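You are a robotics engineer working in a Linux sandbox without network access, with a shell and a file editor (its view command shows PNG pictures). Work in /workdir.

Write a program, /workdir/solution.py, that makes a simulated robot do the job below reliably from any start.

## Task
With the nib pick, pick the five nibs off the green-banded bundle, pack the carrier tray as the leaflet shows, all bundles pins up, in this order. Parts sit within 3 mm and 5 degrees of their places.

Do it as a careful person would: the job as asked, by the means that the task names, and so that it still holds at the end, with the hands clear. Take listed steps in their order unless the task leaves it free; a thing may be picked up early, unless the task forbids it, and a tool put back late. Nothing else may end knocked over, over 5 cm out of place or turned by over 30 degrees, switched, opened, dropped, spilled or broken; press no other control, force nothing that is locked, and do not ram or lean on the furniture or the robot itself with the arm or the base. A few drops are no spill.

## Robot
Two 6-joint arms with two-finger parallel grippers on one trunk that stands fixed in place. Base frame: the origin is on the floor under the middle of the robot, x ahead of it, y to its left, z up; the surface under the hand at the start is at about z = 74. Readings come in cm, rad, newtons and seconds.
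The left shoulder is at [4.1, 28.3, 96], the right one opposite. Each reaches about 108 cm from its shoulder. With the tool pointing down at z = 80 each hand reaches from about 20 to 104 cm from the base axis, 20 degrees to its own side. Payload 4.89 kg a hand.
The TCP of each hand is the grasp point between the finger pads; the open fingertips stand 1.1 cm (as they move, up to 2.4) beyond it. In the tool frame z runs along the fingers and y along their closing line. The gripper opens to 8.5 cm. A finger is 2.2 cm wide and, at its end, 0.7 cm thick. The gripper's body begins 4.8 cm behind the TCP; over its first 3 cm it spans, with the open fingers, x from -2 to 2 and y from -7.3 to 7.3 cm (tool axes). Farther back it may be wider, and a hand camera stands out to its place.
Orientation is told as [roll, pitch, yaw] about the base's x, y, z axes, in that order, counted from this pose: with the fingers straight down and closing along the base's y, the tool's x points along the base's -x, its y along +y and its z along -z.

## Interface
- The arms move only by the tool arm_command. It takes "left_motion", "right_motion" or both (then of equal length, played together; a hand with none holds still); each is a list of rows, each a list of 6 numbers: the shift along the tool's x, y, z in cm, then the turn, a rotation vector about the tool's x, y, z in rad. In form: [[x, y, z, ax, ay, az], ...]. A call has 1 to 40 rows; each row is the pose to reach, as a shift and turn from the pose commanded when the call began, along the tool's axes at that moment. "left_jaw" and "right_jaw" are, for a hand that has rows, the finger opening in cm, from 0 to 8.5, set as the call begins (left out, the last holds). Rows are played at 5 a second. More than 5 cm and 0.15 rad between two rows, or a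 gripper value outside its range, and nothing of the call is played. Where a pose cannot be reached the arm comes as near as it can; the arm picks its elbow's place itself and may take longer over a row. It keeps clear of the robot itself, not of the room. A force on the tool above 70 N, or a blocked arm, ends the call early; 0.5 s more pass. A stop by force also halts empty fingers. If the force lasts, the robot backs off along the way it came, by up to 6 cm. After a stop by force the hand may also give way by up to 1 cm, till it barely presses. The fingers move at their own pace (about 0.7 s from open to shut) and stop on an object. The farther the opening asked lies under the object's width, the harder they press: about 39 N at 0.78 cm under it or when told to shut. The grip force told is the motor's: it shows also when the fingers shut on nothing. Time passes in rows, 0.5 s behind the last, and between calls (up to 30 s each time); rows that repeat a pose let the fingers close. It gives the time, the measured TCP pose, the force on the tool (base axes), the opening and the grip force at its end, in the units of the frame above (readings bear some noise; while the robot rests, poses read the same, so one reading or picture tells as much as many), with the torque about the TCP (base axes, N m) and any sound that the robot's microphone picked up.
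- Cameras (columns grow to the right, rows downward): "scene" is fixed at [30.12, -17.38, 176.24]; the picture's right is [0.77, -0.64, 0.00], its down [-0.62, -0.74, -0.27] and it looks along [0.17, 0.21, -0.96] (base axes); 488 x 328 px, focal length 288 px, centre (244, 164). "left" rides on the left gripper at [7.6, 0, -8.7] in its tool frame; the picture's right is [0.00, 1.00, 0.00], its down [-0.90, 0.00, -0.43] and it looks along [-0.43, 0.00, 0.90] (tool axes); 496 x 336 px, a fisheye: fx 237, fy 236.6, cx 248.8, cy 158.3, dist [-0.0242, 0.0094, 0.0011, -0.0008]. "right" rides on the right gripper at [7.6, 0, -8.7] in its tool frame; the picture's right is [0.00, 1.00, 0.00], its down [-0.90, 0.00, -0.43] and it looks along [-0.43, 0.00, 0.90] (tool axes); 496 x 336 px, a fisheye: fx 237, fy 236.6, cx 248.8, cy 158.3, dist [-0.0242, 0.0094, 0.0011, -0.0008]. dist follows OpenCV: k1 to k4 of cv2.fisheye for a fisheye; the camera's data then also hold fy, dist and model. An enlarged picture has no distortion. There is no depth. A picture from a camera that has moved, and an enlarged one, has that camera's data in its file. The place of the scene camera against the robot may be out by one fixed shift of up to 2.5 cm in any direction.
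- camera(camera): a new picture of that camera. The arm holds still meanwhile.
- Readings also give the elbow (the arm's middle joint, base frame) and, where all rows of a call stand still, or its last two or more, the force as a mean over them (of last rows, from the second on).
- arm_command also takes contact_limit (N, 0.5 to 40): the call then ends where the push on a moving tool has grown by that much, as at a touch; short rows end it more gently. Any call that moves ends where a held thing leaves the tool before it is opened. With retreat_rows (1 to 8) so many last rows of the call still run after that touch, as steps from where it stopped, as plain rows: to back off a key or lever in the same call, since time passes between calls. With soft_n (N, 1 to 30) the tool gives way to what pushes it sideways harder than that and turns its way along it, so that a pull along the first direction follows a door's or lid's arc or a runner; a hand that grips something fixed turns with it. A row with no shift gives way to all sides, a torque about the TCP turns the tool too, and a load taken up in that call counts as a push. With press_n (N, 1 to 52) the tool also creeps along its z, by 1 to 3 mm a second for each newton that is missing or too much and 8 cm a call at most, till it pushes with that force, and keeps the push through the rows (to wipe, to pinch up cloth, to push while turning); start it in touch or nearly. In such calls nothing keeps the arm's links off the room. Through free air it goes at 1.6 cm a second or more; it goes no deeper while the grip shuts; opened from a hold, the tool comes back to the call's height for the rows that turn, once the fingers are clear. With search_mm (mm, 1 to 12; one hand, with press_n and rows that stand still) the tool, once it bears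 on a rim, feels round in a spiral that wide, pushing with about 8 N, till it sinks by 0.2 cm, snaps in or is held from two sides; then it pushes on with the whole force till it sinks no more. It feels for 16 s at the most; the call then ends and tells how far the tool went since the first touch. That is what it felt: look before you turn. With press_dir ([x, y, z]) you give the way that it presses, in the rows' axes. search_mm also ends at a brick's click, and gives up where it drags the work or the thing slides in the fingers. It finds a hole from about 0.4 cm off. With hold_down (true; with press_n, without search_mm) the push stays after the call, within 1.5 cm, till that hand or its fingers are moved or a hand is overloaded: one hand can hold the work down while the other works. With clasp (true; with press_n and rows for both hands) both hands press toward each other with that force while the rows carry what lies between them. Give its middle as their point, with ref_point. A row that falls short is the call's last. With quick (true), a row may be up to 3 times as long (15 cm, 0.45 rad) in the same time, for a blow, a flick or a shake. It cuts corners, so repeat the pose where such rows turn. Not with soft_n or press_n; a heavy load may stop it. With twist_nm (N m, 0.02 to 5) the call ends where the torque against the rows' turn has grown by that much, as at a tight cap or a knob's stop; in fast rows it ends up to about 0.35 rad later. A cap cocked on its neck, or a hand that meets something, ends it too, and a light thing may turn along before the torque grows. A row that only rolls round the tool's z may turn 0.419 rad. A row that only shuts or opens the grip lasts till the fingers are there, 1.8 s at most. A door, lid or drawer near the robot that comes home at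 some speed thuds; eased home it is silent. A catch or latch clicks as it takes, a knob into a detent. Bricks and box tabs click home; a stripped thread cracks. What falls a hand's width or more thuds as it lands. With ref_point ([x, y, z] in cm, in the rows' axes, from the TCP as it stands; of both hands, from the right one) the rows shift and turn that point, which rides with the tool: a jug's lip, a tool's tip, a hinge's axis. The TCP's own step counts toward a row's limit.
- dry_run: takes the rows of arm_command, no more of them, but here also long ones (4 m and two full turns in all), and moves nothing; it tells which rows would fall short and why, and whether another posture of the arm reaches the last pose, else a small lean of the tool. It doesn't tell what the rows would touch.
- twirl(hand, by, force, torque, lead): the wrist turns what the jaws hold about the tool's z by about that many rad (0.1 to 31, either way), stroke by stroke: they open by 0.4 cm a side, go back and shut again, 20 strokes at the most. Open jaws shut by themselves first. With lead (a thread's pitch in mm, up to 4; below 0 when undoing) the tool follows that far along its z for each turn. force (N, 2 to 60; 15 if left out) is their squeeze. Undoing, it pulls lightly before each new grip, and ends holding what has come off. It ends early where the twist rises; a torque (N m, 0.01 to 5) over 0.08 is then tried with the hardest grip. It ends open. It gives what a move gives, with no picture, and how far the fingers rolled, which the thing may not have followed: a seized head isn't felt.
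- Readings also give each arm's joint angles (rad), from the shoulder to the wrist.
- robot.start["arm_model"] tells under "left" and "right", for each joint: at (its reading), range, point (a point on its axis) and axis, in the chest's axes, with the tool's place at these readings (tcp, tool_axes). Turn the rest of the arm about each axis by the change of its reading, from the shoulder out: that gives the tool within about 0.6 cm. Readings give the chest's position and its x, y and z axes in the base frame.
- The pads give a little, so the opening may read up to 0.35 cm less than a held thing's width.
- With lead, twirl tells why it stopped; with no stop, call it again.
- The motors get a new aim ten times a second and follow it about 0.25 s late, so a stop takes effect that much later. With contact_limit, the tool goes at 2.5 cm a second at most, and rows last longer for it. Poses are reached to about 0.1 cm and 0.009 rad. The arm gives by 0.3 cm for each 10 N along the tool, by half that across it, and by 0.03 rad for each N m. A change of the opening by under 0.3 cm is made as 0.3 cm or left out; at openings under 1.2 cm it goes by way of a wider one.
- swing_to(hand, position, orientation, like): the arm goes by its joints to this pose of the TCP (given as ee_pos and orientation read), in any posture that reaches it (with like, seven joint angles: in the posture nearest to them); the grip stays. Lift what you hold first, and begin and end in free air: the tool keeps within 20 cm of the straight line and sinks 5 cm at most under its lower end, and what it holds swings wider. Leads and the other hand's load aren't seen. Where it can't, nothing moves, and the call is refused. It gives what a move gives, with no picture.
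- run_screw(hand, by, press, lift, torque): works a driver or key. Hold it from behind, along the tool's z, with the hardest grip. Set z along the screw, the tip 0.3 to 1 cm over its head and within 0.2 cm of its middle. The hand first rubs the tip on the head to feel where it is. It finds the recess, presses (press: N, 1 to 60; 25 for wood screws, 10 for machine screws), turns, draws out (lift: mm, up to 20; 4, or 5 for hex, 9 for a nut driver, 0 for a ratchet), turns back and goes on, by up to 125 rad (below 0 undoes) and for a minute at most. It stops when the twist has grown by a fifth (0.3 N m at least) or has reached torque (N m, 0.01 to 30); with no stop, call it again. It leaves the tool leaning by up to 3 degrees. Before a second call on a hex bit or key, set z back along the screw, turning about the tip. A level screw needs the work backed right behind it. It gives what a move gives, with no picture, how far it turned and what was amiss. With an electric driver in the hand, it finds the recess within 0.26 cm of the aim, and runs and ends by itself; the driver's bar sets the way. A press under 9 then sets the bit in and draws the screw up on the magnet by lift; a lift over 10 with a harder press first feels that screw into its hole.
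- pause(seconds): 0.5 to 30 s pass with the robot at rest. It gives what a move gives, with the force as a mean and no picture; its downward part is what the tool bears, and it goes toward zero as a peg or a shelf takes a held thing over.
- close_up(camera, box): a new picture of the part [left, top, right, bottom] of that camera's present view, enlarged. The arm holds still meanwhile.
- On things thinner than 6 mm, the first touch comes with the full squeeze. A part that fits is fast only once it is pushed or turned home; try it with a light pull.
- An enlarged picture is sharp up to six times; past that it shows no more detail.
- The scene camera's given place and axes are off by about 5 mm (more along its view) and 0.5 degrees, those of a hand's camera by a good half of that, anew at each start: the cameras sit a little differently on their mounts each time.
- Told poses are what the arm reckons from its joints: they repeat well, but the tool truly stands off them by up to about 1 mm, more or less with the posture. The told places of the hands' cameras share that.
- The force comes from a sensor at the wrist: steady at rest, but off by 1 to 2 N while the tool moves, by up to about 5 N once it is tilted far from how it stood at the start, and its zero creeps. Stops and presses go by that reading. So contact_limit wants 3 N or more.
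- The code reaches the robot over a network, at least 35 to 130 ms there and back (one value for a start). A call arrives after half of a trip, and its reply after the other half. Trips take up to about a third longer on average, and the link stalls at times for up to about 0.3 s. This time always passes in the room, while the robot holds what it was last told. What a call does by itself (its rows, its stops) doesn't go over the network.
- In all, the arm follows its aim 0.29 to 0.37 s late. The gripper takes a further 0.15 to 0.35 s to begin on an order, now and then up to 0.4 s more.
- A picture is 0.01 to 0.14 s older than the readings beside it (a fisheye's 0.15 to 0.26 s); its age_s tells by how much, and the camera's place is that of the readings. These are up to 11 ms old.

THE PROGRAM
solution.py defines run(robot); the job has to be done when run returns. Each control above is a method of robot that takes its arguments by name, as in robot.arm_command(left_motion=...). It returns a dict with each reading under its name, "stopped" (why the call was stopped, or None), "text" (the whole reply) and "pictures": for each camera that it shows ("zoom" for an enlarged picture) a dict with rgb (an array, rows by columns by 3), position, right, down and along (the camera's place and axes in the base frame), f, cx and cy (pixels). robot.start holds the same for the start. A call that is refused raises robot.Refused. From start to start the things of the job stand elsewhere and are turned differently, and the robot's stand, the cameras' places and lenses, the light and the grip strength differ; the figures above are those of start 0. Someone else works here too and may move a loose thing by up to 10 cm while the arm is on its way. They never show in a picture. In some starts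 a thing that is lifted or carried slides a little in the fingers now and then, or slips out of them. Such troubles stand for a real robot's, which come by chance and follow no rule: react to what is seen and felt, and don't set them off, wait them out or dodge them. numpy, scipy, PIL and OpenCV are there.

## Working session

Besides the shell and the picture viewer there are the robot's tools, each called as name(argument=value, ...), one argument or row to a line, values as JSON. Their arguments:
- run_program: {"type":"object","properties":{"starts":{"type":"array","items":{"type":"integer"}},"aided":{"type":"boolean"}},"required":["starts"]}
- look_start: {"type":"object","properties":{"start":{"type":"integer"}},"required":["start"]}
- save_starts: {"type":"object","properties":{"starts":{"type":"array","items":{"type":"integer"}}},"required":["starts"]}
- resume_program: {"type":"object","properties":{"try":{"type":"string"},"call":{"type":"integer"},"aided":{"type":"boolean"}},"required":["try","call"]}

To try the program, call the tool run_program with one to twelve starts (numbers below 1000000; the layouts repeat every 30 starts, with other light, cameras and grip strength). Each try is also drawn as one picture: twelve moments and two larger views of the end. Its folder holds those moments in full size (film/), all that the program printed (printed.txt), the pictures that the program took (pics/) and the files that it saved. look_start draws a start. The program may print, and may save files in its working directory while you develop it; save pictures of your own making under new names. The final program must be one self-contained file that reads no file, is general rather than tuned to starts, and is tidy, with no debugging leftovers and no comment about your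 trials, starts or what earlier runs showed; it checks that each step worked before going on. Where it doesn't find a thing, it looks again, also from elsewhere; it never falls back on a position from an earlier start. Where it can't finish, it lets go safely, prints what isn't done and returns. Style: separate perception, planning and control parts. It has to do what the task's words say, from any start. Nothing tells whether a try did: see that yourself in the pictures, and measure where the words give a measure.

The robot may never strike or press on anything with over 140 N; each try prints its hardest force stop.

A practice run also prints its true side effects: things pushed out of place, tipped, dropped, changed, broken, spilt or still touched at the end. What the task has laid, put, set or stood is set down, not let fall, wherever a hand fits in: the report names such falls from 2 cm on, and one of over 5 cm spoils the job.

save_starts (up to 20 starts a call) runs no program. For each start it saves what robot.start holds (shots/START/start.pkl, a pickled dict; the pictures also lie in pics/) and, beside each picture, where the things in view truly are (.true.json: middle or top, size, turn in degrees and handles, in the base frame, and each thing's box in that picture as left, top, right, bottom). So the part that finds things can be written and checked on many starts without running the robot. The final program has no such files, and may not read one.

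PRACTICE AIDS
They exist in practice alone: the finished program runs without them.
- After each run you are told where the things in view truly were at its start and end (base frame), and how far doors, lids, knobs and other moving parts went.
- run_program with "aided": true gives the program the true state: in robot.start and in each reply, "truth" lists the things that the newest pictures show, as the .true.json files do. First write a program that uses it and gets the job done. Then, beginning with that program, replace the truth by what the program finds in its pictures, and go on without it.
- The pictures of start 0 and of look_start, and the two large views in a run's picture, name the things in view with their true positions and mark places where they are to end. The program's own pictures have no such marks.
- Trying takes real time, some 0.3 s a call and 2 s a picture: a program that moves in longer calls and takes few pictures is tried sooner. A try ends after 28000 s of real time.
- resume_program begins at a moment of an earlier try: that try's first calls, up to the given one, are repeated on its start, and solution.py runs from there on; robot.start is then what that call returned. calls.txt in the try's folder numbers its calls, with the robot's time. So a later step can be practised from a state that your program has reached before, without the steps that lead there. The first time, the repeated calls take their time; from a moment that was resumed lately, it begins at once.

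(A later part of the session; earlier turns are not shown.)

```bash
cd /workdir && cat src/p_job.py
```

```text
# --------------------------------------------------- control: taking and putting

class Handler:
    """Takes things, carries them, and puts them down or into the tray."""

    def __init__(self, hands, bench, scout):
        self.hands, self.bench, self.scout = hands, bench, scout
        self.arms = {name: hand.arm for name, hand in hands.items()}

    def grasps_for(self, thing):
        if thing.kind in BUNDLES:
            level = functools.partial(top_grasps, self.bench.one("tray")) if upright(thing.pose) else leaning_grasps
            return askew_bundle_grasps if thing.askew else level
        if thing.kind == "divider":
            level = edge_grasps if is_flat(thing) else functools.partial(divider_grasps, self.bench)
            return askew_divider_grasps if thing.askew else level
        return knob_grasps if thing.kind == "hood" else stowing_grasps

    def can_take(self, hand, thing, grasps=None):
        return bool(workable_grasps(hand.arm, self.bench, thing, grasps or self.grasps_for(thing)))

    def taker(self, thing, grasps=None):
        """The hand to take a thing with, or None where neither can."""
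        first = self.scout.hand_for(thing.middle)
        return next((hand for hand in (first, first.partner) if self.can_take(hand, thing, grasps)), None)

    def approach(self, hand, thing, grasps):
        """Brings the open fingers before a thing and looks closely at it; gives the grasp."""
        for _ in range(3):
            options = workable_grasps(hand.arm, self.bench, thing, grasps)
            if not options:
                thing.margin = MARGIN
                raise thing.missing(f"the {hand.name} hand has no way to grasp the {thing.kind}")
            planned, opening = options[0]
            log("take", thing.kind, thing.middle, planned.p, planned.R[:, 2], opening)
            hand.travel(hand.arm.within(backed(planned, STAND_OFF)), jaw=opening)
            if not thing.askew:
                self.scout.check(hand, thing)
            tool = nearest_grasp(grasps(thing.pose), planned)
            if tool and pose_distance(tool, planned) < 0.8:
                hand.move(hand.arm.within(backed(tool, STAND_OFF - 0.5)), rest=0)
                return tool
        raise thing.missing(f"the {thing.kind} does not stay put")

    def take(self, thing, hand=None, grasps=None):
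        """Grips a thing and lifts it; gives the hand that holds it."""
        hand = hand or self.taker(thing, grasps) or self.scout.hand_for(thing.middle)
        tool, flat = self.approach(hand, thing, grasps or self.grasps_for(thing)), is_flat(thing)
        if (hand.lower(tool, 4) if flat else hand.creep(tool, 7)) > 0.6:
            thing.margin = np.clip(self.bench.clearance(tool, hand.gap, [thing]), thing.margin, 0.4) + 0.2
            hand.move(hand.arm.within(backed(tool, STAND_OFF)), step=2.0, touching=True)
            raise thing.missing(f"the fingers met something on their way to the {thing.kind}")
        if flat:
            hand.move(hand.pose.shifted(UP * 0.14), touching=True)
        if apart(thing.middle, self.bench.one("tray").pose.p) > 9 and not thing.askew:
            thing.home = thing.pose
        hand.grip(thing)
        thing.margin = MARGIN
        if flat:
            hand.shift(way_out(self.bench, thing) + UP * 0.1, step=0.2, rest=0, touching=True)
        hand.move(hand.aim.shifted(UP * (0.4 if thing.kind == "tray" else 2.5)), step=0.8, rest=0, touching=True)
        return hand

    def fetch(self, thing, place):
        """Takes a thing with a hand that also reaches a place, passing it on by way of the table if need be."""
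        hand = self.taker(thing)
        if hand and hand.arm.slack(place) < min(0, hand.partner.arm.slack(place)) - 1:
            hand = hand.partner
            if not self.can_take(hand, thing):
                self.bring_near(thing)
        return self.take(thing, hand)

    def bring_near(self, thing):
        """Moves a thing to a free place that both hands reach."""
        hand = self.take(thing, grasps=shifting_grasps if thing.kind in BUNDLES and lying(thing.pose) else None)
        self.put_down(hand, near=[self.bench.front + 12, self.bench.middle_line(), TABLE])

    def set_down(self, hand, pose):
        """Sets the load down at a pose on the bench."""
        thing, tool = hand.load, pose @ hand.held.inverse()
        hand.travel(hand.arm.within(tool.shifted(UP * 3)))
        height = hand.lower(tool, 15 if hand.width == DIVIDER_THICK else 4)
        log("set down", thing.kind, pose.p, round(height, 2))
        thing.balked = height > 1.5 and not thing.balked
        if thing.balked:
            hand.shift(UP * 3, touching=True)
            self.bench.add("obstacle", Pose([*pose.p[:2], TABLE]))
            raise Trouble(f"something is in the way of setting the {thing.kind} down")
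        if hand.width == DIVIDER_HEIGHT:
            hand.move(hand.pose.shifted(UP * 0.1), touching=True)
        hand.let_go()
        thing.pose = Pose([*thing.pose.p[:2], pose.p[2]], pose.R)
        thing.lost, thing.askew = thing.askew or height > 1.5, False

    def put_down(self, hand, near=None):
        """Frees a hand: the pick goes on its rest, anything else where there is room."""
        thing = hand.load
        if thing.kind == "tray":
            hand.lower(hand.aim.shifted(UP * (TABLE - thing.pose.p[2])), 4)
            hand.let_go()
            return self.bench.update(thing, Pose([*thing.pose.p[:2], TABLE], about_z(thing.pose.yaw)))
        if thing.kind == "pick":
            pose = self.bench.one("rest").pose.shifted(UP * PICK_REST)
        else:
            tray, goal = self.bench.one("tray").pose, next(self.tray_goals([thing] + self.strays()), None)
            keep_off = [tray.blend(goal, share).p for share in (0.5, 1.0)] if goal else []
            pose = free_place(hand.arm, self.bench, thing, hand.held, np.array(near or thing.middle), keep_off) or thing.home
        if pose is None:
            raise Trouble(f"there is no room to put the {thing.kind} down")
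        self.set_down(hand, pose)

    def straighten(self, thing):
        """Puts a thing that lies askew down level, to be found again."""
        if thing.kind == "divider" and not self.taker(thing):
            return self.rake(thing)
        self.put_down(self.take(thing))

    def rake(self, thing):
        """Draws a divider flat onto free table with a light push of the shut fingers, to be found again."""
        hand = self.scout.hand_for(thing.middle)
        stroke = raking_stroke(hand.arm, self.bench, thing)
        if stroke is None:
            raise thing.missing("there is no way to draw the divider free")
        tool, shift = stroke
        log("rake", tool.p, shift)
        hand.travel(hand.arm.within(tool.shifted(UP * 3)), jaw=0.0)
        hand.lower(tool, 4)
        hand.shift(shift, step=0.2, press_n=4, touching=True)
        hand.move(hand.arm.within(hand.pose.shifted(UP * 4)), step=1.0, touching=True)
        thing.pose, thing.lost = thing.pose.shifted(shift), True

    def stand_up(self, thing, slots_up=True):
        """Stands a lying bundle on its caps, or a flat divider on an edge."""
        if thing.kind in BUNDLES and not self.taker(thing):
            self.bring_near(thing)
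        hand = self.take(thing)
        if thing.kind == "divider":
            if not 5.0 < abs(hand.held.p[0]) < 7.2:
                self.put_down(hand)
                self.take(thing, hand)
            hand = self.pass_divider(hand, slots_up)
        self.put_down(hand)

    def pass_divider(self, giver, slots_up):
        """Hands a divider that is held by its edges to the other hand, which takes it by its faces."""
        thing, taker = giver.load, giver.partner
        giving, taking = hand_over(self.arms, self.bench, giver.name, giver.held, slots_up)
        giver.travel(giving)
        taker.travel(backed(taking, 9), jaw=5.0)
        try:
            if taker.creep(taking, 7) > 0.6:
                raise Trouble("the fingers met something on their way to the divider")
            taker.grip(thing)
        except Trouble:
            taker.move(backed(taking, 9), step=2.0, touching=True)
            raise
        giver.let_go()
        giver.park()
        return taker

    def hover(self, hand, seat):
        """Brings the load over its seat, by what the hand's camera shows of both; gives the seat as it will be taken."""
        thing, tray = hand.load, self.bench.one("tray")
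        option = easiest_seat(hand.arm, self.bench, thing.kind, seat, hand.held)
        if option is None:
            raise Trouble(f"the {hand.name} hand cannot reach the place of the {thing.kind}")
        over = lambda: hand.arm.within(tray.pose @ option.shifted(UP * FITS[thing.kind].hover) @ hand.held.inverse())
        hand.travel(over())
        for _ in range(3):
            self.scout.check_load(hand)
            if thing.kind != "hood":
                self.scout.check(hand, tray)
            change = apart(hand.aim.p, over().p)
            hand.move(over(), step=1.0)
            if change < 0.5:
                break
        return option

    def seat(self, hand, seat):
        """Lowers the load into its seat in the tray, lets go, and looks how it sits."""
        thing, tray, fit = hand.load, self.bench.one("tray"), FITS[hand.load.kind]
        option = self.hover(hand, seat)
        tool = tray.pose @ option @ hand.held.inverse()
        height = hand.insert(tool, fit)
        log("lowered", thing.kind, round(height, 2))
        if height > fit.sunk:
            hand.move(hand.arm.within(tool.shifted(UP * max(fit.hover, height + 2))), step=1.0, touching=True)
            raise Trouble(f"the {thing.kind} does not go into its place")
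        hand.let_go(NARROW if thing.kind in BUNDLES else WIDE)
        thing.seat, thing.pose = option, tray.pose @ option
        if thing.kind == "hood":
            return self.press_home(hand, thing, tool.R)
        if thing.kind == "divider" and abs(height) > 0.25:
            self.press_home(hand, thing, tool.R)
        hand.move(hand.arm.within(hand.aim.shifted(UP * 3)), jaw=8.5)
        self.scout.check(hand, tray)
        self.scout.check(hand, thing)
        log("misfit", thing.kind, round(self.misfit(thing), 2))

    def press_home(self, hand, thing, axes):
        """Presses on a divider or the hood with shut fingers, and feels whether it is down."""
        top = thing.pose.p + UP * (KNOB_TOP if thing.kind == "hood" else DIVIDER_HEIGHT / 2)
        tool = Pose(top - axes @ [1.1 * np.sign(-axes[2, 0]) * (abs(axes[2, 0]) > 0.05), 0, fingertip(0.0)], axes)
        hand.move(hand.arm.within(tool.shifted(UP * 3)), jaw=0.0, rest=5)
        height = hand.lower(tool, 15)
        log("pressed", round(height, 2))
        hand.shift(UP * 5, step=2.0, touching=True)
        if abs(height + 0.1) > 0.45:
            raise thing.missing(f"the {thing.kind} does not sit at the height of its place")

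    def misfit(self, thing):
        return apart(thing.pose.p, self.bench.one("tray").pose(thing.seat.p))

    def tray_goals(self, without):
        """Where the tray may be slid to, if its places are not all in reach."""
        if tray_slack(self.arms, self.bench, self.bench.one("tray").pose) < -0.2:
            yield from tray_moves(self.arms, self.bench, without)

    def strays(self):
        return [thing for thing in self.bench.loose(*BUNDLES) if self.bench.floor(thing.middle) == TABLE]

    def bring_tray(self):
        """Slides the tray into reach if it is not, with any bundles that bar its way moved first."""
        bench, tray = self.bench, self.bench.one("tray")
        if not any(self.tray_goals([])) and any(self.tray_goals(self.strays())):
            for thing in self.strays():
                self.put_down(self.take(thing))
        for goal, hand in itertools.product(itertools.islice(self.tray_goals([]), 8), self.hands.values()):
            grasps = functools.partial(sliding_grasps, hand.arm, bench, goal)
            if workable_grasps(hand.arm, bench, tray, grasps):
                log("tray goal", goal.p, np.degrees(wrap(goal.yaw - tray.pose.yaw)))
                self.take(tray, hand, grasps)
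                hand.move(goal.shifted(UP * 0.4) @ hand.held.inverse(), step=1.0, contact_limit=12, touching=True)
                self.put_down(hand)
                return self.scout.confirm(self.scout.look(tray.pose.p, hand=hand), tray)


# ---------------------------------------------------------- control: the nibs

class NibPicker:
    """Works at the cap end of the green bundle, which the other hand holds still."""

    TRIES, PUSH, STROKE = 3, 3.5, 0.35

    def __init__(self, hand, scout):
        self.hand, self.scout = hand, scout

    def clear(self, cap):
        """Scrapes at the nibs till the pictures show none."""
        tries = np.zeros(len(NIBS), int)
        while True:
            cap, present = self.inspect(cap)
            if not len(present):
                return
            index = present[tries[present].argmin()]
            if tries[index] == self.TRIES:
                raise Trouble("a nib does not come off")
            self.scout.check_load(self.hand)
            self.scrape(cap(NIBS[index]), cap.R[:, 2], (-1) ** tries[index])
            tries[index] += 1

    def inspect(self, cap):
        """The cap's pose, and the numbers of the nibs that are still on it."""
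        views = []
        for side in (-1, 1):
            self.hand.move(needle_at(cap.p + CAP_NORMAL * 2 + [3 * side, 0, -1.5], self.hand.held), step=2.0)
            views.append(self.hand.zoom(cap.p, 6.5))
        cap = find_cap(views, cap, 1.0)
        if cap is None:
            raise Trouble("the cap of the green bundle does not show")
        reliefs = np.array([np.mean([nib_relief(view, nib) for view in views]) for nib in cap(NIBS)])
        log("cap", cap.p, "reliefs", reliefs)
        return cap, np.flatnonzero(reliefs > 2.5)

    def scrape(self, nib, normal, way):
        """Sets the needle firmly on the floor of the recess beside a nib, then draws it to and fro through the nib."""
        hand, across = self.hand, unit(np.cross(UP, normal)) * way
        frame = Pose(nib, np.column_stack([across, np.cross(normal, across), normal]))
        start, drift = np.array([-self.STROKE, 0.0]), np.zeros(2)
        at = lambda spot, out: needle_at(frame([*(spot - drift), out]), hand.held)
        hand.follow([at(start, 1.2), at(start, 0.4)], step=1.0, rest=4)
        resting = hand.partner.force
        for out in np.arange(0.15, -0.7, -0.08):
            hand.play([at(start, out)] * 3, touching=True)
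            push = (resting - hand.partner.force) @ normal
            if push > self.PUSH:
                break
            if push < 1.0:
                drift += 0.6 * (frame.local(hand.pose(hand.held([NEEDLE, 0, 0])))[:2] - start)
        log("floor at", round(out, 2), round(push, 1), drift, frame.local(hand.pose(hand.held([NEEDLE, 0, 0]))))
        strokes = np.array([[1, 0], [1, 0.07], [-1, 0.07], [-1, -0.07], [1, -0.07]]) * [self.STROKE, 1]
        hand.follow([at(spot, out) for spot in strokes], step=0.15, touching=True)
        hand.move(at(strokes[-1], 1.2), step=0.5, rest=0, touching=True)


# ----------------------------------------------------------- control: the job

class Job:
    """The steps of the task, each checked, and tried again where it failed."""

    ATTEMPTS = 10
    TOLERANCE = 0.24

    def __init__(self, robot):
        self.bench = Bench()
        self.hands = {name: Hand(robot, name, self.bench) for name in HANDS}
        for name, hand in self.hands.items():
            hand.partner = self.hands[OTHER[name]]
        self.scout = Scout(self.hands, self.bench)
        self.handler = Handler(self.hands, self.bench, self.scout)
        self.troubles = (Trouble, robot.Refused, ValueError)
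        self.nibs_off = False

    def steps(self):
        return [("look over the bench", self.scout.survey), ("pick the nibs off the green bundle", self.pick_nibs),
                ("fit the dividers", self.pack_dividers), ("put the green bundle in the middle", self.pack_green),
                ("pack the eight other bundles", self.pack_bundles), ("fit the hood", self.fit_hood),
                ("leave the pick on its rest", self.stow_pick)]

    def run(self):
        steps = self.steps()
        while steps and self.persist(*steps[0]):
            steps.pop(0)
        self.withdraw()
        print("Not done: " + "; ".join(name for name, _ in steps) if steps else "The job is done.")

    def persist(self, name, step):
        """Tries a step till it works; each new try begins with empty hands and everything found again."""
        log("STEP", name)
        failures, most = 0, len(self.bench.packed())
        while failures < self.ATTEMPTS:
            try:
                self.restore_order()
                step()
                return True
            except self.troubles as trouble:
                print(f"Could not yet {name}: {trouble}.")
                log_trace()
                failures = 1 if len(self.bench.packed()) > most else failures + 1
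                most = max(most, len(self.bench.packed()))
        return False

    def restore_order(self):
        """Frees the hands, finds what is lost, and puts down level what lies askew."""
        for hand in reversed(self.hands.values()):
            if hand.load:
                with contextlib.suppress(Trouble):
                    self.scout.find_lost()
            if hand.load:
                self.handler.put_down(hand)
        for _ in range(5):
            self.scout.find_lost()
            askew = [thing for thing in self.bench.things if thing.askew]
            if not askew:
                return
            self.handler.straighten(max(askew, key=lambda thing: thing.middle[2]))
        raise Trouble("something keeps lying askew")

    def withdraw(self):
        """Frees both hands, in the last resort by lowering the load where it is, and takes them away."""
        def lower_here(hand):
            hand.lower(hand.aim.shifted(UP * (TABLE - hand.aim.p[2])), 5)
            hand.let_go()

        for hand in sorted(reversed(self.hands.values()), key=lambda hand: not hand.load):
            for action in (self.handler.put_down, self.handler.put_down, lower_here, Hand.park):
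                with contextlib.suppress(*self.troubles):
                    if hand.load or action is Hand.park:
                        action(hand)

    def pick_nibs(self):
        left, right, handler = self.hands["left"], self.hands["right"], self.handler
        green, pick = self.bench.one("green bundle"), self.bench.one("pick")
        self.stow_pick()
        if self.nibs_off:
            return
        if not handler.can_take(left, green, leaning_grasps):
            handler.bring_near(green)
        handler.take(green, left, leaning_grasps)
        showing = showing_pose(self.bench, left.held) @ left.held.inverse()
        left.travel(showing.shifted([0, 14, 0]))
        handler.take(pick, right, working_grasp)
        cap = showing @ left.held @ Pose(R=HALF_TURN)
        right.travel(needle_at(cap([0, 0, 6]), right.held))
        try:
            left.move(showing, step=2.0)
            NibPicker(right, self.scout).clear(cap)
            self.nibs_off = True
        finally:
            right.shift(CAP_NORMAL * 4, touching=True)
            left.shift([0, 14, 0], touching=True)
        self.scout.check_load(right)
        handler.put_down(right)
        self.scout.check(right, pick)
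        handler.put_down(left)
        if not self.on_rest(pick):
            raise Trouble("the pick does not lie on its rest")

    def on_rest(self, pick):
        return pick.is_like(Thing("pick", self.bench.one("rest").pose.shifted(UP * PICK_REST)), 1.0, 0.15)

    def stow_pick(self):
        """Looks whether the pick lies on its rest, and puts it there if not."""
        pick = self.bench.one("pick")
        for _ in range(2):
            self.scout.confirm(self.scout.look(pick.pose.p, 22, hand=self.hands["right"]), pick)
            if self.on_rest(pick):
                return
            self.handler.put_down(self.handler.take(pick))
        raise Trouble("the pick does not lie on its rest")

    def free_places(self, kind, places):
        taken = [thing.seat.p for thing in self.bench.all(kind) if thing.seat]
        return [place for place in places if all(apart(place.p, other) > 1 for other in taken)]

    def pack_dividers(self):
        bench, handler, tray = self.bench, self.handler, self.bench.one("tray")
        for thing in filter(is_flat, bench.loose("divider")):
            if not handler.taker(thing):
                handler.rake(thing)
                raise Trouble("a divider had to be drawn free")
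            handler.stand_up(thing, slots_up=sum(upright(other.pose) for other in bench.all("divider")) < 2)
        while seats := self.free_places("divider", DIVIDER_SEATS):
            handler.bring_tray()
            place = tray.pose(seats[0].p)
            fitting = [thing for thing in bench.loose("divider") if upright(thing.pose) == upright(seats[0])]
            if not fitting:
                handler.rake(min(bench.loose("divider"), key=lambda thing: thing.pose.p[2]))
                raise Trouble("a divider stood the wrong way up")
            thing = min(fitting, key=lambda thing: (apart(thing.middle, place) > 2, thing.middle[0]))
            handler.seat(handler.fetch(thing, place), seats[0])

    def pack_bundle(self, thing, cell):
        handler = self.handler
        if not upright(thing.pose):
            handler.stand_up(thing)
        handler.seat(handler.fetch(thing, self.bench.one("tray").pose(cell.p)), cell)
        self.centre(thing)

    def centre(self, thing):
        """Sets a packed bundle into its cell anew while it stands off the middle."""
        for _ in range(2):
            if self.handler.misfit(thing) > self.TOLERANCE:
                cell = Pose(thing.seat.p)
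                self.handler.seat(self.handler.fetch(thing, thing.middle), cell)

    def pack_green(self):
        for green in self.bench.loose("green bundle"):
            self.handler.bring_tray()
            self.pack_bundle(green, Pose(MIDDLE_CELL))

    def pack_bundles(self):
        bench, handler, tray = self.bench, self.handler, self.bench.one("tray")
        self.pack_green()
        while loose := bench.loose("bundle"):
            handler.bring_tray()
            loose.sort(key=lambda thing: (thing.middle[1] < bench.middle_line(), not upright(thing.pose)))
            ways = [(thing, None) for thing in loose] + [(thing, shifting_grasps) for thing in loose if lying(thing.pose)]
            thing = next((thing for thing, grasps in ways if handler.taker(thing, grasps)), loose[0])
            hand = self.scout.hand_for(thing.middle)
            advantage = lambda cell: hand.arm.slack(tray.pose(cell.p)) - hand.partner.arm.slack(tray.pose(cell.p))
            self.pack_bundle(thing, max(self.free_places("bundle", map(Pose, CELLS)), key=advantage))

    def inspect_tray(self, hand):
        """Makes sure that all nine bundles stand in their cells."""
        tray, packed = self.bench.one("tray"), self.bench.all(*BUNDLES)
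        self.scout.confirm(self.scout.look(tray.pose.p + UP * 3, 24, hand=hand), tray)
        view = hand.zoom(tray.pose.p + UP * CORE, 20)
        for thing in packed:
            self.scout.confirm(view, thing)
        for thing in packed:
            self.centre(thing)

    def fit_hood(self):
        handler, tray = self.handler, self.bench.one("tray")
        for hood in self.bench.loose("hood"):
            self.pack_bundles()
            self.inspect_tray(handler.taker(hood) or self.scout.hand_for(tray.pose.p))
            handler.seat(handler.fetch(hood, tray.pose.p), HOOD_SEAT)


def run(robot):
    Job(robot).run()
```

```bash
cd /workdir && cat src/j_room.py src/k_plan.py
```

```text
# ------------------------------------------------ planning: the bench's things

class Block:
    """A box whose edges along z are rounded."""

    def __init__(self, pose, half, radius=0.0):
        self.pose, self.half, self.radius = pose, np.array(half, float), radius

    def distances(self, points):
        beyond = np.abs(self.pose.local(points)) - self.half
        flat, high = beyond[..., :2] + self.radius, beyond[..., 2]
        side = np.linalg.norm(np.maximum(flat, 0), axis=-1) + np.minimum(flat.max(axis=-1), 0) - self.radius
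        return np.hypot(np.maximum(side, 0), np.maximum(high, 0)) + np.minimum(np.maximum(side, high), 0)

    def solid(self):
        x, y, z = self.half
        if not self.radius:
            return self.pose(box(x, y, -z, z))
        return self.pose(np.vstack([rounded(x, y, self.radius, level) for level in (-z, z)]))


def slab(half_x, half_y, low, high, x=0.0, y=0.0, radius=0.0):
    return Block(Pose([x, y, (low + high) / 2]), (half_x, half_y, (high - low) / 2), radius)


def walls(half_x, half_y, thick, high):
    return ([slab(thick / 2, half_y, 0, high, x=side * (half_x - thick / 2)) for side in (-1, 1)]
            + [slab(half_x, thick / 2, 0, high, y=side * (half_y - thick / 2)) for side in (-1, 1)])


SHAPES = {
    "bundle": [slab(2.1, 2.1, 0, RIM, radius=2.1), slab(1.3, 1.3, RIM, PINS, radius=1.3)],
    "divider": [slab(DIVIDER_HALF, DIVIDER_THICK / 2, -DIVIDER_HEIGHT / 2, DIVIDER_HEIGHT / 2)],
    "pick": [slab(NEEDLE, 0.6, -PICK_RADIUS, PICK_RADIUS)],
    "rest": [slab(3.9, 1.4, 0, 0.4, x=-0.55)] + [slab(0.4, 1.35, 0, 1.9, x=x) for x in (-3.3, 2.2)],
    "hood": [slab(HOOD_HALF, HOOD_HALF, 0, HOOD_ROOF), slab(1.3, 1.3, HOOD_ROOF, KNOB_TOP, radius=1.3)],
    "tray": walls(7.95, 7.95, 0.6, TRAY_RIM) + walls(8.4, 8.4, 0.6, TRAY_LEDGE) + [slab(7.5, 7.5, 0, TRAY_FLOOR)],
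    "rack": [slab(6.0, 5.8, 0, 1.6), slab(1.2, 8.1, 0, 0.7)],
    "obstacle": [slab(3.0, 3.0, 0, 4.0, radius=3.0)],
    "bin": walls(*BIN_HALF, 0.9, BIN_RIM) + walls(*BIN_HALF, 1.4, 1.5) + walls(*BIN_HALF, 1.9, 0.8),
}
SHAPES["green bundle"] = SHAPES["bundle"]
MARGIN = 0.05
FLOORS = {"bin": (BIN_HALF, BIN_FLOOR), "tray": (8.0, TRAY_FLOOR), "rack": ((6.0, 5.8), RACK_FLOOR)}


class Thing:
    """Something on the bench or in a hand, as it was last seen."""

    def __init__(self, kind, pose, askew=False):
        self.kind, self.pose, self.shape = kind, pose, SHAPES[kind]
        self.seat = None  # its pose in the tray, once it is packed
        self.home = None  # where it was last taken from, outside of the tray
        self.margin = MARGIN  # the room that the fingers need round it
        self.askew = askew  # whether it leans on something or lies on top of it
        self.balked = False  # whether it met something when it was last to be set down
        self.lost = False

    def missing(self, reason):
        """Notes that the thing has to be found again, and gives the trouble to raise."""
        self.lost, self.seat = True, None
        return Trouble(reason)

    @property
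    def middle(self):
        return self.pose([0, 0, BAND]) if self.kind in BUNDLES else self.pose.p

    def is_like(self, other, distance, angle):
        """Whether two things lie about alike, end for end or not."""
        axis = {"pick": 0, "divider": 1}.get(self.kind, 2)
        return np.linalg.norm(self.middle - other.middle) < distance and abs(self.pose.R[:, axis] @ other.pose.R[:, axis]) > np.cos(angle)

    def blocks(self):
        return [Block(self.pose @ part.pose, part.half, part.radius) for part in self.shape]

    def solids(self):
        return [block.solid() for block in self.blocks()]

    def cloud(self):
        """Points all over the thing, in its own frame."""
        return np.vstack([filled(block.solid(), 1.0) for block in self.shape])


def filled(solid, spacing):
    """Points about `spacing` apart on the lines between the corners of a convex solid."""
    corners = solid[np.unique(np.round(solid / spacing * 2), axis=0, return_index=True)[1]] if len(solid) > 16 else solid
    lines = [np.linspace(a, b, 2 + int(np.linalg.norm(a - b) / spacing)) for a, b in itertools.combinations(corners, 2)]
    points = np.vstack([corners] + lines)
    return np.vstack([corners, points[np.unique(np.round(points / spacing), axis=0, return_index=True)[1]]])


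@functools.lru_cache(maxsize=None)
def gripper_cloud(gap):
    """Points all over the gripper, its camera and the wrist, in the tool frame."""
    profile = lambda corners, half: np.array([[x, y, z] for x, z in corners for y in (-half, half)])
    rear = [profile([(9, -8.3), (10, -10.5), (7.7, -11.6), (6.5, -9.3), (3, -10), (3, -12)], 1.3),
            box(1.3, 1.3, -12, -8.3, x=-4.3), np.vstack([ring(3.9, -9.5, 8), ring(5.0, -24, 8)])]
    solids = gripper_solids(gap)
    return np.vstack([filled(solid, 0.45) for solid in solids[:2]] + [filled(solid, 1.2) for solid in solids[2:] + rear])


class Bench:
    """What is known of the table and the things on it."""

    BACKDROP_LEAN = np.radians(25)

    def __init__(self):
        self.things = []
        self.backdrop = (np.zeros(1), np.full(1, 500.0))
        self.front = 0.0

    def all(self, *kinds):
        return [thing for thing in self.things if thing.kind in kinds]

    def one(self, kind):
        return next(iter(self.all(kind)), None)

    def loose(self, *kinds):
        return [thing for thing in self.all(*kinds) if not thing.seat]

    def packed(self):
        return [thing for thing in self.things if thing.seat]

    def add(self, kind, pose):
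        self.things.append(Thing(kind, pose))
        return self.things[-1]

    def update(self, thing, pose):
        """Notes a thing's new pose; the tray takes along what is packed in it."""
        if thing.kind == "tray":
            quarters = round(wrap(thing.pose.yaw - pose.yaw) / (np.pi / 2))
            pose = pose @ Pose(R=about_z(quarters * np.pi / 2))
            for packed in self.packed():
                packed.pose = pose @ thing.pose.inverse() @ packed.pose
        thing.pose = pose

    def floor(self, point):
        """The height of what a thing at this place rests on."""
        for thing in self.all(*FLOORS):
            half, floor = FLOORS[thing.kind]
            if np.all(np.abs(thing.pose.local([point[0], point[1], TABLE])[:2]) < half):
                return TABLE + floor
        return TABLE

    def in_container(self, points):
        """Which points lie over a bin or the tray."""
        return np.any([np.all(np.abs(thing.pose.local(points)[..., :2]) < (BIN_HALF if thing.kind == "bin" else 8.4), axis=-1)
                       for thing in self.all("bin", "tray") if not thing.lost], axis=0)

    def middle_line(self):
        return np.mean([thing.pose.p[1] for thing in self.all("bin")])

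    def is_new(self, seen):
        """Whether a thing that was seen lies on the bench and is none of those whose place is known."""
        known = [thing for thing in self.all(*(BUNDLES if seen.kind in BUNDLES else [seen.kind])) if not thing.lost]
        twins = [thing for thing in known if thing.is_like(seen, 2.0, 0.45 if seen.kind == "divider" else np.pi)]
        return not twins and self.before_backdrop(seen.middle) > 0 and seen.middle[0] > self.front - 3

    def register(self, seen, count):
        """Takes note of a thing that was seen: as a lost one, or as one more of `count` in all."""
        lost = [thing for thing in self.all(seen.kind) if thing.lost]
        if lost and self.is_new(seen):
            thing = min(lost, key=lambda thing: apart(thing.middle, seen.middle))
            self.update(thing, seen.pose)
            thing.lost, thing.askew = False, seen.askew
            thing.seat = None if seen.askew else seat_under(self.one("tray").pose, thing)
        elif len(self.all(seen.kind)) < count and self.is_new(seen):
            self.things.append(seen)

    def add_fixtures(self):
        """The pick's rest and the dividers' rack, which lie under what they carry."""
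        pick, poses = self.one("pick").pose, [thing.pose for thing in self.all("divider") if not lying(thing.pose)]
        self.add("rest", pick.shifted(-UP * PICK_REST))
        in_row = lambda a, b: abs(a.local(b.p)[0]) < 0.7 and abs(wrap(a.local(b.p)[1], RACK_PITCH)) < 0.3
        if poses:
            last = max(poses, key=lambda a: (sum(in_row(a, b) for b in poses), a.p[0]))
            yaw = wrap(last.yaw + np.pi / 2, np.pi)
            self.add("rack", Pose([*(last.p - heading(yaw) * 1.5 * RACK_PITCH)[:2], TABLE], about_z(yaw)))

    def top(self):
        """The height that nothing on the bench rises above."""
        high = [thing for thing in self.things if thing.askew or thing.kind == "hood" and thing.seat]
        return max([TABLE + TRAY_FLOOR + PINS] + [np.vstack(thing.solids())[:, 2].max() for thing in high])

    def before_backdrop(self, points):
        foot = np.interp(points[..., 1], *self.backdrop)
        return (foot - points[..., 0]) * np.cos(self.BACKDROP_LEAN) + (points[..., 2] - TABLE) * np.sin(self.BACKDROP_LEAN)

    def distances(self, points, without=()):
        """How far each point is from the things and the backdrop, up to 3 cm."""
        nearest = np.minimum(self.before_backdrop(points), 3.0)
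        low = points[..., 2] < self.top() + 3
        if low.any():
            some = points[low]
            centre, span = (some.max(axis=0) + some.min(axis=0)) / 2, np.linalg.norm(np.ptp(some, axis=0)) / 2
            for block in [block for thing in self.things if thing not in without and not thing.lost for block in thing.blocks()]:
                if np.linalg.norm(block.pose.p - centre) < span + np.linalg.norm(block.half) + 3:
                    nearest[low] = np.minimum(nearest[low], block.distances(some))
        return nearest

    def clearance(self, tool, gap, without=()):
        """How far the gripper stays from the things and the table."""
        points = tool(gripper_cloud(round(gap, 1)))
        return min(self.distances(points, without).min(), points[:, 2].min() - TABLE)


# ---------------------------------------------------------- planning: grasps
# A grasp generator gives (cost, tool pose) for a thing's pose.

WIDTH = {"bundle": 4.03, "green bundle": 4.03, "divider": 0.3, "pick": 1.04, "hood": 2.5, "tray": 1.04}
WIDE, NARROW = 1.55, 0.78  # by how much the fingers open beyond a thing's width
TOP_GRIP = 6.53
STAND_OFF = 6.0


def is_flat(thing):
    return thing.kind == "divider" and lying(thing.pose) and not thing.askew


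def grip_width(thing, tool):
    """How wide a thing is between the fingers."""
    if abs(tool.R[:, 1] @ thing.pose.R[:, 2]) > 0.7:
        return DIVIDER_HEIGHT if thing.kind == "divider" else PINS
    return WIDTH[thing.kind]


def span(thing, tool):
    """How far the fingers must be apart to pass over a thing that may stand askew between them."""
    if thing.kind == "divider" and not lying(thing.pose) and not thing.askew:
        return DIVIDER_THICK + 2 * abs(tool.local(crest_of(thing.pose).p)[1])
    return grip_width(thing, tool)


def top_grasps(tray, pose):
    """Straight down on a standing bundle; the tray's diagonals are among the directions."""
    for yaw in wrap(tray.pose.yaw + np.radians(np.arange(0, 180, 15)), np.pi):
        yield abs(yaw) / 3, Pose(pose.p + UP * TOP_GRIP, tool_axes(yaw))


def leaning_grasps(pose):
    """On a bundle's pin half, leaning toward the pins, so that it can be stood up or laid down."""
    axis = pose.R[:, 2]
    backs = [heading(a) for a in np.radians(np.arange(0, 360, 30))] if upright(pose) else [UP]
    spots = ((4.3, 0.8), (3.6, 0.8), (4.3, 1.35))
    for back, lean, (along, out), camera in itertools.product(backs, np.radians([45, 37, 53, 29]), spots, (-1, 1)):
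        axes = axes_along(-(axis * np.sin(lean) + back * np.cos(lean)), camera * np.cross(axis, back))
        yield abs(lean - np.pi / 4) * 2 - along / 2 + out - axes[2, 0] / 4, Pose(pose.p + axis * along + back * out, axes)


def shifting_grasps(pose):
    """Straight down on a lying bundle that is hemmed in: across it anywhere along its length, or end to end."""
    ways = [(along, 0.0, WIDTH["bundle"]) for along in (3.0, 1.8, 4.2, 0.8, 5.2, 0.0)] + [(PINS / 2, np.pi / 2, PINS)]
    for (along, swing, width), depth, flip in itertools.product(ways, (1.0, 0.5), (0, np.pi)):
        tips = Pose(pose(UP * along) - UP * depth, tool_axes(bearing(pose.R[:, 2]) + swing + flip))
        yield abs(along - 3) / 3 + swing / 3 - depth, tips @ Pose(-UP * fingertip(width))


def askew_bundle_grasps(pose):
    """From any side that is open above; along the axis only where nothing else serves and the pins are up."""
    axis = pose.R[:, 2] * np.sign(pose.R[2, 2])
    leans = np.radians([0, 20, 45] + [70, 90] * bool(upright(pose)))
    for lean, angle, along, depth in itertools.product(leans, np.radians(np.arange(0, 360, 22.5)), (0, 1.1, 2.0), (1.0, 0.5)):
        back = pose.R @ heading(angle)
        way_in = -(axis * np.sin(lean) + back * np.cos(lean))
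        for camera in (-1, 1) if way_in[2] < -0.55 else ():
            tips = Pose(pose(UP * RIM / 2) + axis * along - back * depth * np.cos(lean), axes_along(way_in, camera * np.cross(axis, back)))
            yield 2 * way_in[2] + along / 2 - depth + 2 * (lean > 1), backed(tips, fingertip(WIDTH["bundle"]))


def working_grasp(pose):
    """Leaning back from the pick's needle, so that the hand's camera looks along it."""
    yield 0.0, Pose(pose.p - pose.R[:, 0] + UP * 1.3, tool_axes(pose.yaw + np.pi, -np.pi / 4))


def stowing_grasps(pose):
    """Square on the pick, where the fingers will pass the posts of its rest."""
    for along, depth, roll, yaw in itertools.product((-0.55, 0.3, -1.4, 3.9, -5.1), (0.4, 0.25, 0.1), (0, 0.3, -0.3), (0, np.pi)):
        tips = pose @ Pose([along, 0, 0], turn([roll, 0, 0])) @ Pose(-UP * depth, tool_axes(yaw))
        yield abs(along + 0.55) / 5 - 2 * depth + abs(roll) + yaw / 10, backed(tips, fingertip(WIDTH["pick"]))


def divider_grasps(bench, pose):
    """On the faces of a standing divider; a far one is leant toward the robot or taken off its middle."""
    crest, racked = crest_of(pose), bench.floor(pose.p) > TABLE
    tilts = (0, 0.04, -0.04, 0.08, -0.08) if racked else (0, 0.08, -0.08, 0.16, -0.16, 0.25, -0.25, 0.35, -0.35)
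    for yaw, tilt, pitch in itertools.product((0, np.pi), tilts, (0, 0.2, -0.2)):
        pivot, depth = (DIVIDER_HEIGHT, 1.8) if racked else (0.75, 1.5)
        tips = crest @ Pose(-UP * pivot, turn([tilt, 0, 0])) @ Pose(UP * (pivot - depth), tool_axes(yaw, pitch))
        yield 6 * abs(tilt) + 3 * abs(pitch), tips @ Pose(-UP * fingertip(0.3))


def edge_grasps(pose):
    """Across a flat divider, near an end, so that the other hand can take its middle."""
    for along, end, yaw in itertools.product((6.3, 5.5, 7.0, 7.4, 7.7, 7.9, 4.0, 0.0), (-1, 1), (0, np.pi)):
        tips = Pose(pose.p - UP * 0.02, about_z(pose.yaw)) @ Pose([end * along, 0, 0], tool_axes(yaw))
        yield abs(along - 6.3), tips @ Pose(-UP * fingertip(DIVIDER_HEIGHT))
< truncated lines 299-316 >
... + 0.2 + 1.1 * np.sin(pitch)), tool_axes(quarter * np.pi / 2, pitch))
        yield 2 * pitch + abs(wrap(pose.yaw + quarter * np.pi / 2)) / 5, tips @ Pose(-UP * fingertip(2.5))


def wall_grasps(pose):
    """On a wall of the tray, over its flange."""
    for quarter, along, yaw, pitch in itertools.product(range(4), (0, -5, 5), (0, np.pi), (0, 0.25, 0.5)):
        tips = pose @ Pose(R=about_z(quarter * np.pi / 2)) @ Pose([along, 7.87, 2.2], tool_axes(yaw, pitch))
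        yield pitch + abs(along) / 15, tips @ Pose(-UP * fingertip(1.0))


def backed(tool, distance):
    """The tool drawn back along its fingers."""
    return tool @ Pose(-UP * distance)


def workable_grasps(arm, bench, thing, grasps):
    """Some grasps that an arm can reach and that leave room for the fingers, each with its opening, the best first."""
    rated = []
    for cost, tool in sorted(grasps(thing.pose), key=lambda grasp: grasp[0]):
        if rated and cost > min(grasp[0] for grasp in rated):
            break
        if thing.askew and bench.clearance(tool, grip_width(thing, tool), [thing]) < 0:
            continue
        ease = min(arm.ease(tool), arm.ease(backed(tool, 2.5)))
        if ease < 0.02 or arm.ease(arm.within(backed(tool, STAND_OFF))) < 0:
            continue
        for narrower, opening in enumerate(span(thing, tool) + np.array([WIDE, NARROW])):
            room = min(bench.clearance(backed(tool, d), opening, [thing]) + d / 5 for d in (0, 1, 2.5, STAND_OFF))
            if room > thing.margin:
                rated.append((cost + 0.1 / (room + 0.05) + 0.05 / ease + 0.2 * narrower, tool, opening))
    return [grasp[1:] for grasp in sorted(rated, key=lambda grasp: grasp[0])]


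def centred(kind, held):
    """A thing's pose in the tool frame once the closing fingers have lined it up."""
    if kind == "tray" or kind in BUNDLES and abs(held.R[1, 2]) > 0.7:
        return held
    for axis in {"divider": np.argsort(np.abs(held.R[1]))[:2], "pick": (0,)}.get(kind, (2,)):
        line = held.R[:, axis]
        held = Pose(held.p, turn(np.cross(line, unit(line * [1, 0, 1]))) @ held.R)
    return Pose(held.p * [1, 0, 1], held.R)


def way_out(bench, thing):
    """A small sideways shift that lets a flat divider rise past what overhangs it."""
    points = thing.pose(thing.cloud()) + np.outer(np.arange(0.1, 2.6, 0.4), UP)[:, None]
    room = lambda shift: min(bench.distances(points + shift, [thing]).min(), 0.3) - np.linalg.norm(shift) / 10
    return max((thing.pose.R[:, 2] * [1, 1, 0] * aside for aside in np.arange(-0.6, 0.61, 0.1)), key=room)


def raking_stroke(arm, bench, thing):
    """A tool pose with shut fingertips on top of a divider, and the level shift that draws it flat onto free table; or None."""
    flat = Pose([*thing.pose.p[:2], TABLE + 0.5], about_z(thing.pose.yaw) @ turn([np.pi / 2, 0, 0]))(thing.cloud())
    room = lambda shift: min(bench.distances(flat + shift, [thing]).min(), (flat + shift)[:, 0].min() - bench.front, 2.5)
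    shifts = [heading(thing.pose.yaw + angle) * far for angle in np.radians(np.arange(0, 360, 30)) for far in (4, 6, 8)]
    edge = thing.pose.R[:, 2] * np.sign(thing.pose.R[2, 2])
    spot = thing.pose.p + edge * DIVIDER_HEIGHT / 2 * (edge[2] > 0.85)
    for shift, yaw in itertools.product(sorted(shifts, key=lambda shift: np.linalg.norm(shift) / 10 - room(shift)), (0, np.pi)):
        tool = backed(Pose(spot, tool_axes(thing.pose.yaw + yaw)), fingertip(0.0))
        way = [tool.shifted(shift * share) for share in (0, 0.25, 0.5, 0.75, 1)]
        if all(arm.ease(pose) > 0.05 and bench.clearance(pose.shifted(UP * 0.2), 0.0, [thing]) > 0.1 for pose in way):
            return tool, shift
    return None


def nearest_grasp(grasps, former):
    return min((tool for _, tool in grasps), key=lambda tool: pose_distance(tool, former), default=None)


# ---------------------------------------------------------- planning: places

CELLS = [np.array([i, j, 0.0]) * CELL + UP * TRAY_FLOOR for i in (-1, 0, 1) for j in (-1, 0, 1) if i or j]
MIDDLE_CELL = UP * TRAY_FLOOR
HOOD_SEAT = Pose(UP * TRAY_LEDGE)

# Two dividers with the slots up, then two across them with the slots down.
DIVIDER_SEATS = [Pose(R=about_z(layer * np.pi / 2)) @ Pose([0, side * SLOT, TRAY_FLOOR + DIVIDER_HEIGHT / 2], way_up)
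                 for layer, way_up in enumerate((np.eye(3), HALF_TURN)) for side in (-1, 1)]

# Heights over the seat: to hover at, of its mouth, and under which a thing is in; then the step
# of a sideways search for the mouth, and the push in N that tells of a stop.
Fit = collections.namedtuple("Fit", "hover mouth sunk play push")
FITS = {"bundle": Fit(8.2, 3.8, 1.5, 0.25, 4), "divider": Fit(5.6, 3.95, 1.2, 0.13, 6), "hood": Fit(5.4, 1.12, 0.85, 0.2, 5)}
FITS["green bundle"] = FITS["bundle"]


def seat_under(tray, thing):
    """The seat that a thing is seen to be in, or None."""
    seats = {"bundle": map(Pose, CELLS), "green bundle": [Pose(MIDDLE_CELL)], "divider": DIVIDER_SEATS, "hood": [HOOD_SEAT]}
    pose = tray.inverse() @ thing.pose
    return next((seat for seat in seats.get(thing.kind, []) if np.linalg.norm(pose.p - seat.p) < 0.8 and pose.R[:, 2] @ seat.R[:, 2] > 0.9), None)


def equivalent_seats(kind, seat, held):
    """The poses in the tray that are as good as `seat`, for a thing held at `held` in the tool frame."""
    if kind in BUNDLES:
        facing = bearing(held.R.T @ [-1.0, 0, 0])
        return [Pose(seat.p, about_z(np.pi / 4 + k * np.pi / 2 - facing)) for k in range(4)]
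    count = 4 if kind == "hood" else 2
    return [seat @ Pose(R=about_z(k * 2 * np.pi / count)) for k in range(count)]


def easiest_seat(arm, bench, kind, seat, held):
    """The equivalent seat that the arm serves best, or None."""
    tray, rated = bench.one("tray").pose, []
    for option in equivalent_seats(kind, seat, held):
        tool = tray @ option @ held.inverse()
        ease = min(arm.ease(tool), arm.ease(tool.shifted(UP * 7)))
        if ease > 0.02 and bench.before_backdrop(tool(gripper_cloud(4.0))).min() > 0.5:
            rated.append((abs(wrap(bearing(-tool.R[:, 0]) - bearing(tool.p - arm.points[0]))) + 0.1 / ease, option))
    return min(rated, key=lambda pair: pair[0])[1] if rated else None


def tray_slack(arms, bench, tray):
    """By how much the places in a tray lie within reach and before the backdrop."""
    cells = tray(CELLS)
    left, right = (arms[name].slack(cells) for name in HANDS)
    order = np.argsort(right - left)
    dividers = arms["left"].slack(tray([seat.p for seat in DIVIDER_SEATS]))
    return min(left[order[:4]].min(), right[order[4:]].min(), dividers.min(), bench.before_backdrop(cells).min() - 2.5)


def tray_moves(arms, bench, without):
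    """Poses with everything in reach that the tray can be slid to, the nearest first."""
    tray = bench.one("tray")
    rim = np.vstack([filled(box(8.4, 0, z, z, y=8.4), 1.0) @ about_z(k * np.pi / 2).T for k in range(4) for z in (0.2, 2.0, 3.2)])
    room = lambda pose: bench.distances(pose(rim), [tray] + bench.packed() + without).min()
    steps = itertools.product(np.arange(-30, 9, 1.0), np.arange(-18, 18.1, 1.5), np.radians([0, -15, 15, -28, 28]))
    steps = sorted(steps, key=lambda step: np.hypot(*step[:2]) + 12 * abs(step[2]))
    least = min(room(tray.pose) - 0.1, 0.5)
    for margin, (dx, dy, dyaw) in itertools.product((0.8, 0.1), steps):
        goal = Pose(tray.pose.p + [dx, dy, 0], about_z(dyaw) @ tray.pose.R)
        if tray_slack(arms, bench, goal) > margin and goal(rim)[:, 0].min() > bench.front and room(goal) > margin + 0.4:
            if all(room(tray.pose.blend(goal, share)) > least for share in np.arange(0.1, 1, 0.1)):
                yield goal


def sliding_grasps(arm, bench, goal, pose):
    """The grasps on the tray's wall that also serve where it is slid to."""
    for (cost, tool), (_, there) in zip(wall_grasps(pose), wall_grasps(goal)):
        if arm.ease(there) > 0.1 and bench.clearance(there, WIDTH["tray"] + WIDE, bench.all("tray") + bench.packed()) > 0.3:
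            yield cost, tool


def free_spots(arm, bench, near, without, radius):
    """Places in a bin or on the table with `radius` cm of room round them, the nearest first."""
    grid = np.moveaxis(np.mgrid[-24:24.1:1.5, -30:30.1:1.5], 0, -1).reshape(-1, 2)
    spots = np.column_stack([near[:2] + grid, np.full(len(grid), TABLE)])
    spots = spots[(spots[:, 0] > bench.front + radius + 1) & (arm.slack(spots) > 3)]
    ys = [thing.pose.p[1] for thing in bench.all("bin")]
    spots = spots[(spots[:, 1] > min(ys) - 10) & (spots[:, 1] < max(ys) + 10)]
    spots[:, 2] = [bench.floor(spot) for spot in spots]
    blocks = [block for thing in bench.things if thing not in without for block in thing.blocks()]
    room = np.min([block.distances(spots + UP * z) for block in blocks for z in (0.3, 2.0)] + [bench.before_backdrop(spots) - 4], axis=0)
    cost = np.linalg.norm((spots - near)[:, :2], axis=1) / 6 - np.minimum(room, radius + 2)
    return [spots[i] for i in np.argsort(cost) if room[i] > radius]


def resting_pose(thing, held):
    """How a held thing can rest on a level floor at the origin, turned so that the side to take it from looks along x."""
    base = Pose()
    if thing.kind in BUNDLES and held.R[2, 2] > (-0.8 if thing.askew else -0.3):
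        axes = levelling(TOOL_DOWN @ held.R[:, 2]) @ TOOL_DOWN @ held.R
        return Pose([-BAND, 0, 2.0], about_z(-bearing(axes[:, 2])) @ axes)
    if thing.kind == "divider":
        upward = 1 + int(np.abs(held.R[2, 1:]).argmax())
        side = -np.sign(held.R[2, upward])
        base = Pose(UP * thing.shape[0].half[upward], turn([side * np.pi / 2 if upward == 1 else (side < 0) * np.pi, 0, 0]))
    return Pose(R=about_z(-bearing(base.R @ held.R.T @ [-0.3, 0, -1]))) @ base


def free_place(arm, bench, thing, held, near, keep_off):
    """A pose in which a held thing can be put down with room to take it again, or None."""
    base, width = resting_pose(thing, held), grip_width(thing, thing.pose @ held.inverse())
    body, room = base(thing.cloud()), 2.2 if lying(base) else 0.7
    for spot in free_spots(arm, bench, near, [thing], 9.0 if thing.kind == "hood" else 3.0)[:150]:
        if any(apart(spot, point) < 15.5 for point in keep_off) or (spot[2] > TABLE and thing.kind not in BUNDLES):
            continue
        for yaw in np.radians(sorted(range(0, 360, 30), key=lambda degrees: abs(degrees - 180))):
            place = Pose(spot, about_z(yaw))
            tool = place @ base @ held.inverse()
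            if (bench.distances(place(body), [thing]).min() > room and place(body)[:, 0].min() > bench.front
                    and min(arm.ease(tool), arm.ease(tool.shifted(UP * 9))) > 0.2
                    and bench.clearance(tool.shifted(UP * 0.6 * (width == DIVIDER_HEIGHT)), width + WIDE, [thing]) > 0.55):
                return place @ base
    return None


def hand_over(arms, bench, giver, held, slots_up):
    """Tool poses for the hand that holds a divider by its edges, and for the other, which takes it by its faces."""
    slant = np.array([0, SIDE[giver], 1]) / np.sqrt(2)
    face, slots = slant * -np.sign(held.R[2, 1]), slant * [1, -1, 1] * (1 if slots_up else -1)
    options = []
    for swing, yaw in itertools.product((0, 0.3, -0.3), (0, np.pi)):
        divider = Pose([bench.front + 14, bench.middle_line(), bench.top() + 5],
                       about_z(swing) @ np.column_stack([np.cross(face, slots), face, slots]))
        giving, crest = divider @ held.inverse(), divider @ Pose(R=np.eye(3) if slots_up else HALF_TURN)
        taking = crest @ Pose([-0.8 * np.sign(crest.local(giving.p)[0]), 0, 0.1 + fingertip(0.3)], tool_axes(yaw))
        options.append((min(arms[giver].ease(giving), arms[OTHER[giver]].ease(taking), 0.5) - abs(swing) / 10, giving, taking))
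    return max(options, key=lambda option: option[0])[1:]


# The green bundle is held with its cap toward the right hand, whose needle comes up at it from the side.

CAP_NORMAL = np.array([0.0, -0.966, 0.259])
PICKING_AXES = tool_axes(-np.pi / 2, -np.pi / 3)


def showing_pose(bench, held):
    """The pose in which the held green bundle shows its cap, over the free strip between the bins."""
    back = np.cross(CAP_NORMAL, [1.0, 0, 0])
    frame = Pose([bench.front + 11, bench.middle_line() + 3, bench.top() + 6.5],
                 np.column_stack([back, np.cross(back, CAP_NORMAL), -CAP_NORMAL]))
    return frame @ Pose(R=about_z(-bearing(held.R.T @ -UP)))


def needle_at(point, held):
    """The tool pose that puts the held pick's needle at a point."""
    return Pose(point - PICKING_AXES @ held([NEEDLE, 0, 0]), PICKING_AXES)


def vantage(arm, bench, target, distance, yaw=0.0, pitch=-0.15, lean=0.0, roll=0.0):
    """A tool pose from which the hand's camera sees a point from about that distance, or None."""
    outward = bearing(np.asarray(target) - arm.points[0])
    for extra in np.arange(0, 0.9, 0.1):
        axes = turn(heading(outward + np.pi / 2) * -extra) @ turn(heading(yaw) * lean) @ tool_axes(yaw, pitch) @ about_z(roll)
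        for reach in np.arange(distance, distance + 16, 2.0):
            tool = Pose(np.asarray(target) - axes @ (CAMERA_AT + reach * (CAMERA_AXIS + [0.11, 0, 0.05])), axes)
            points = tool(gripper_cloud(8.5))
            if points[:, 2].min() > bench.top() + 5 and bench.before_backdrop(points).min() > 2:
                break
        if arm.ease(tool) > 0.1 and bench.before_backdrop(points).min() > 2:
            return tool
    return None


def sweep(arm, start, joints, goal, spacing):
    """Poses along a straight way to `goal`, turning the way that the joints allow."""
    there = arm.posture(goal)
    if there is None:
        raise Trouble(f"a hand cannot reach {goal.p.round()}")
    first, last = (turn_vector(pose.R @ arm.chain(q)[0].R.T) for pose, q in ((start, joints), (goal, there)))
    count = 1 + int(max(np.linalg.norm(goal.p - start.p) / spacing, np.abs(there - joints).max() / 0.11))
    return [Pose(start.p + (goal.p - start.p) * share,
                 turn(first * (1 - share) + last * share) @ arm.chain(joints + (there - joints) * share)[0].R)
            for share in np.linspace(0, 1, count + 1)]


def way_over(arm, bench, start, joints, goal, cloud):
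    """Poses that lead to `goal`, or to over it, with gripper and load (`cloud`) above everything and before the backdrop."""
    poses = sweep(arm, start, joints, goal, 4.0)
    lifts = np.array([max(0.0, bench.top() + 1.2 - pose(cloud)[:, 2].min()) for pose in poses])
    lifts[1:-1] = ndimage.maximum_filter1d(lifts, 3)[1:-1]
    way = []
    for index, (pose, lift) in enumerate(zip(poses, lifts)):
        pose = pose.shifted(UP * lift)
        if 0 < index < len(poses) - 1:
            pose = pose.shifted([np.clip(bench.before_backdrop(pose(cloud)).min() - 1.5, -10, 0), 0, 0])
        way.append(arm.within(pose) if lift or 0 < index < len(poses) - 1 else pose)
    return way
```

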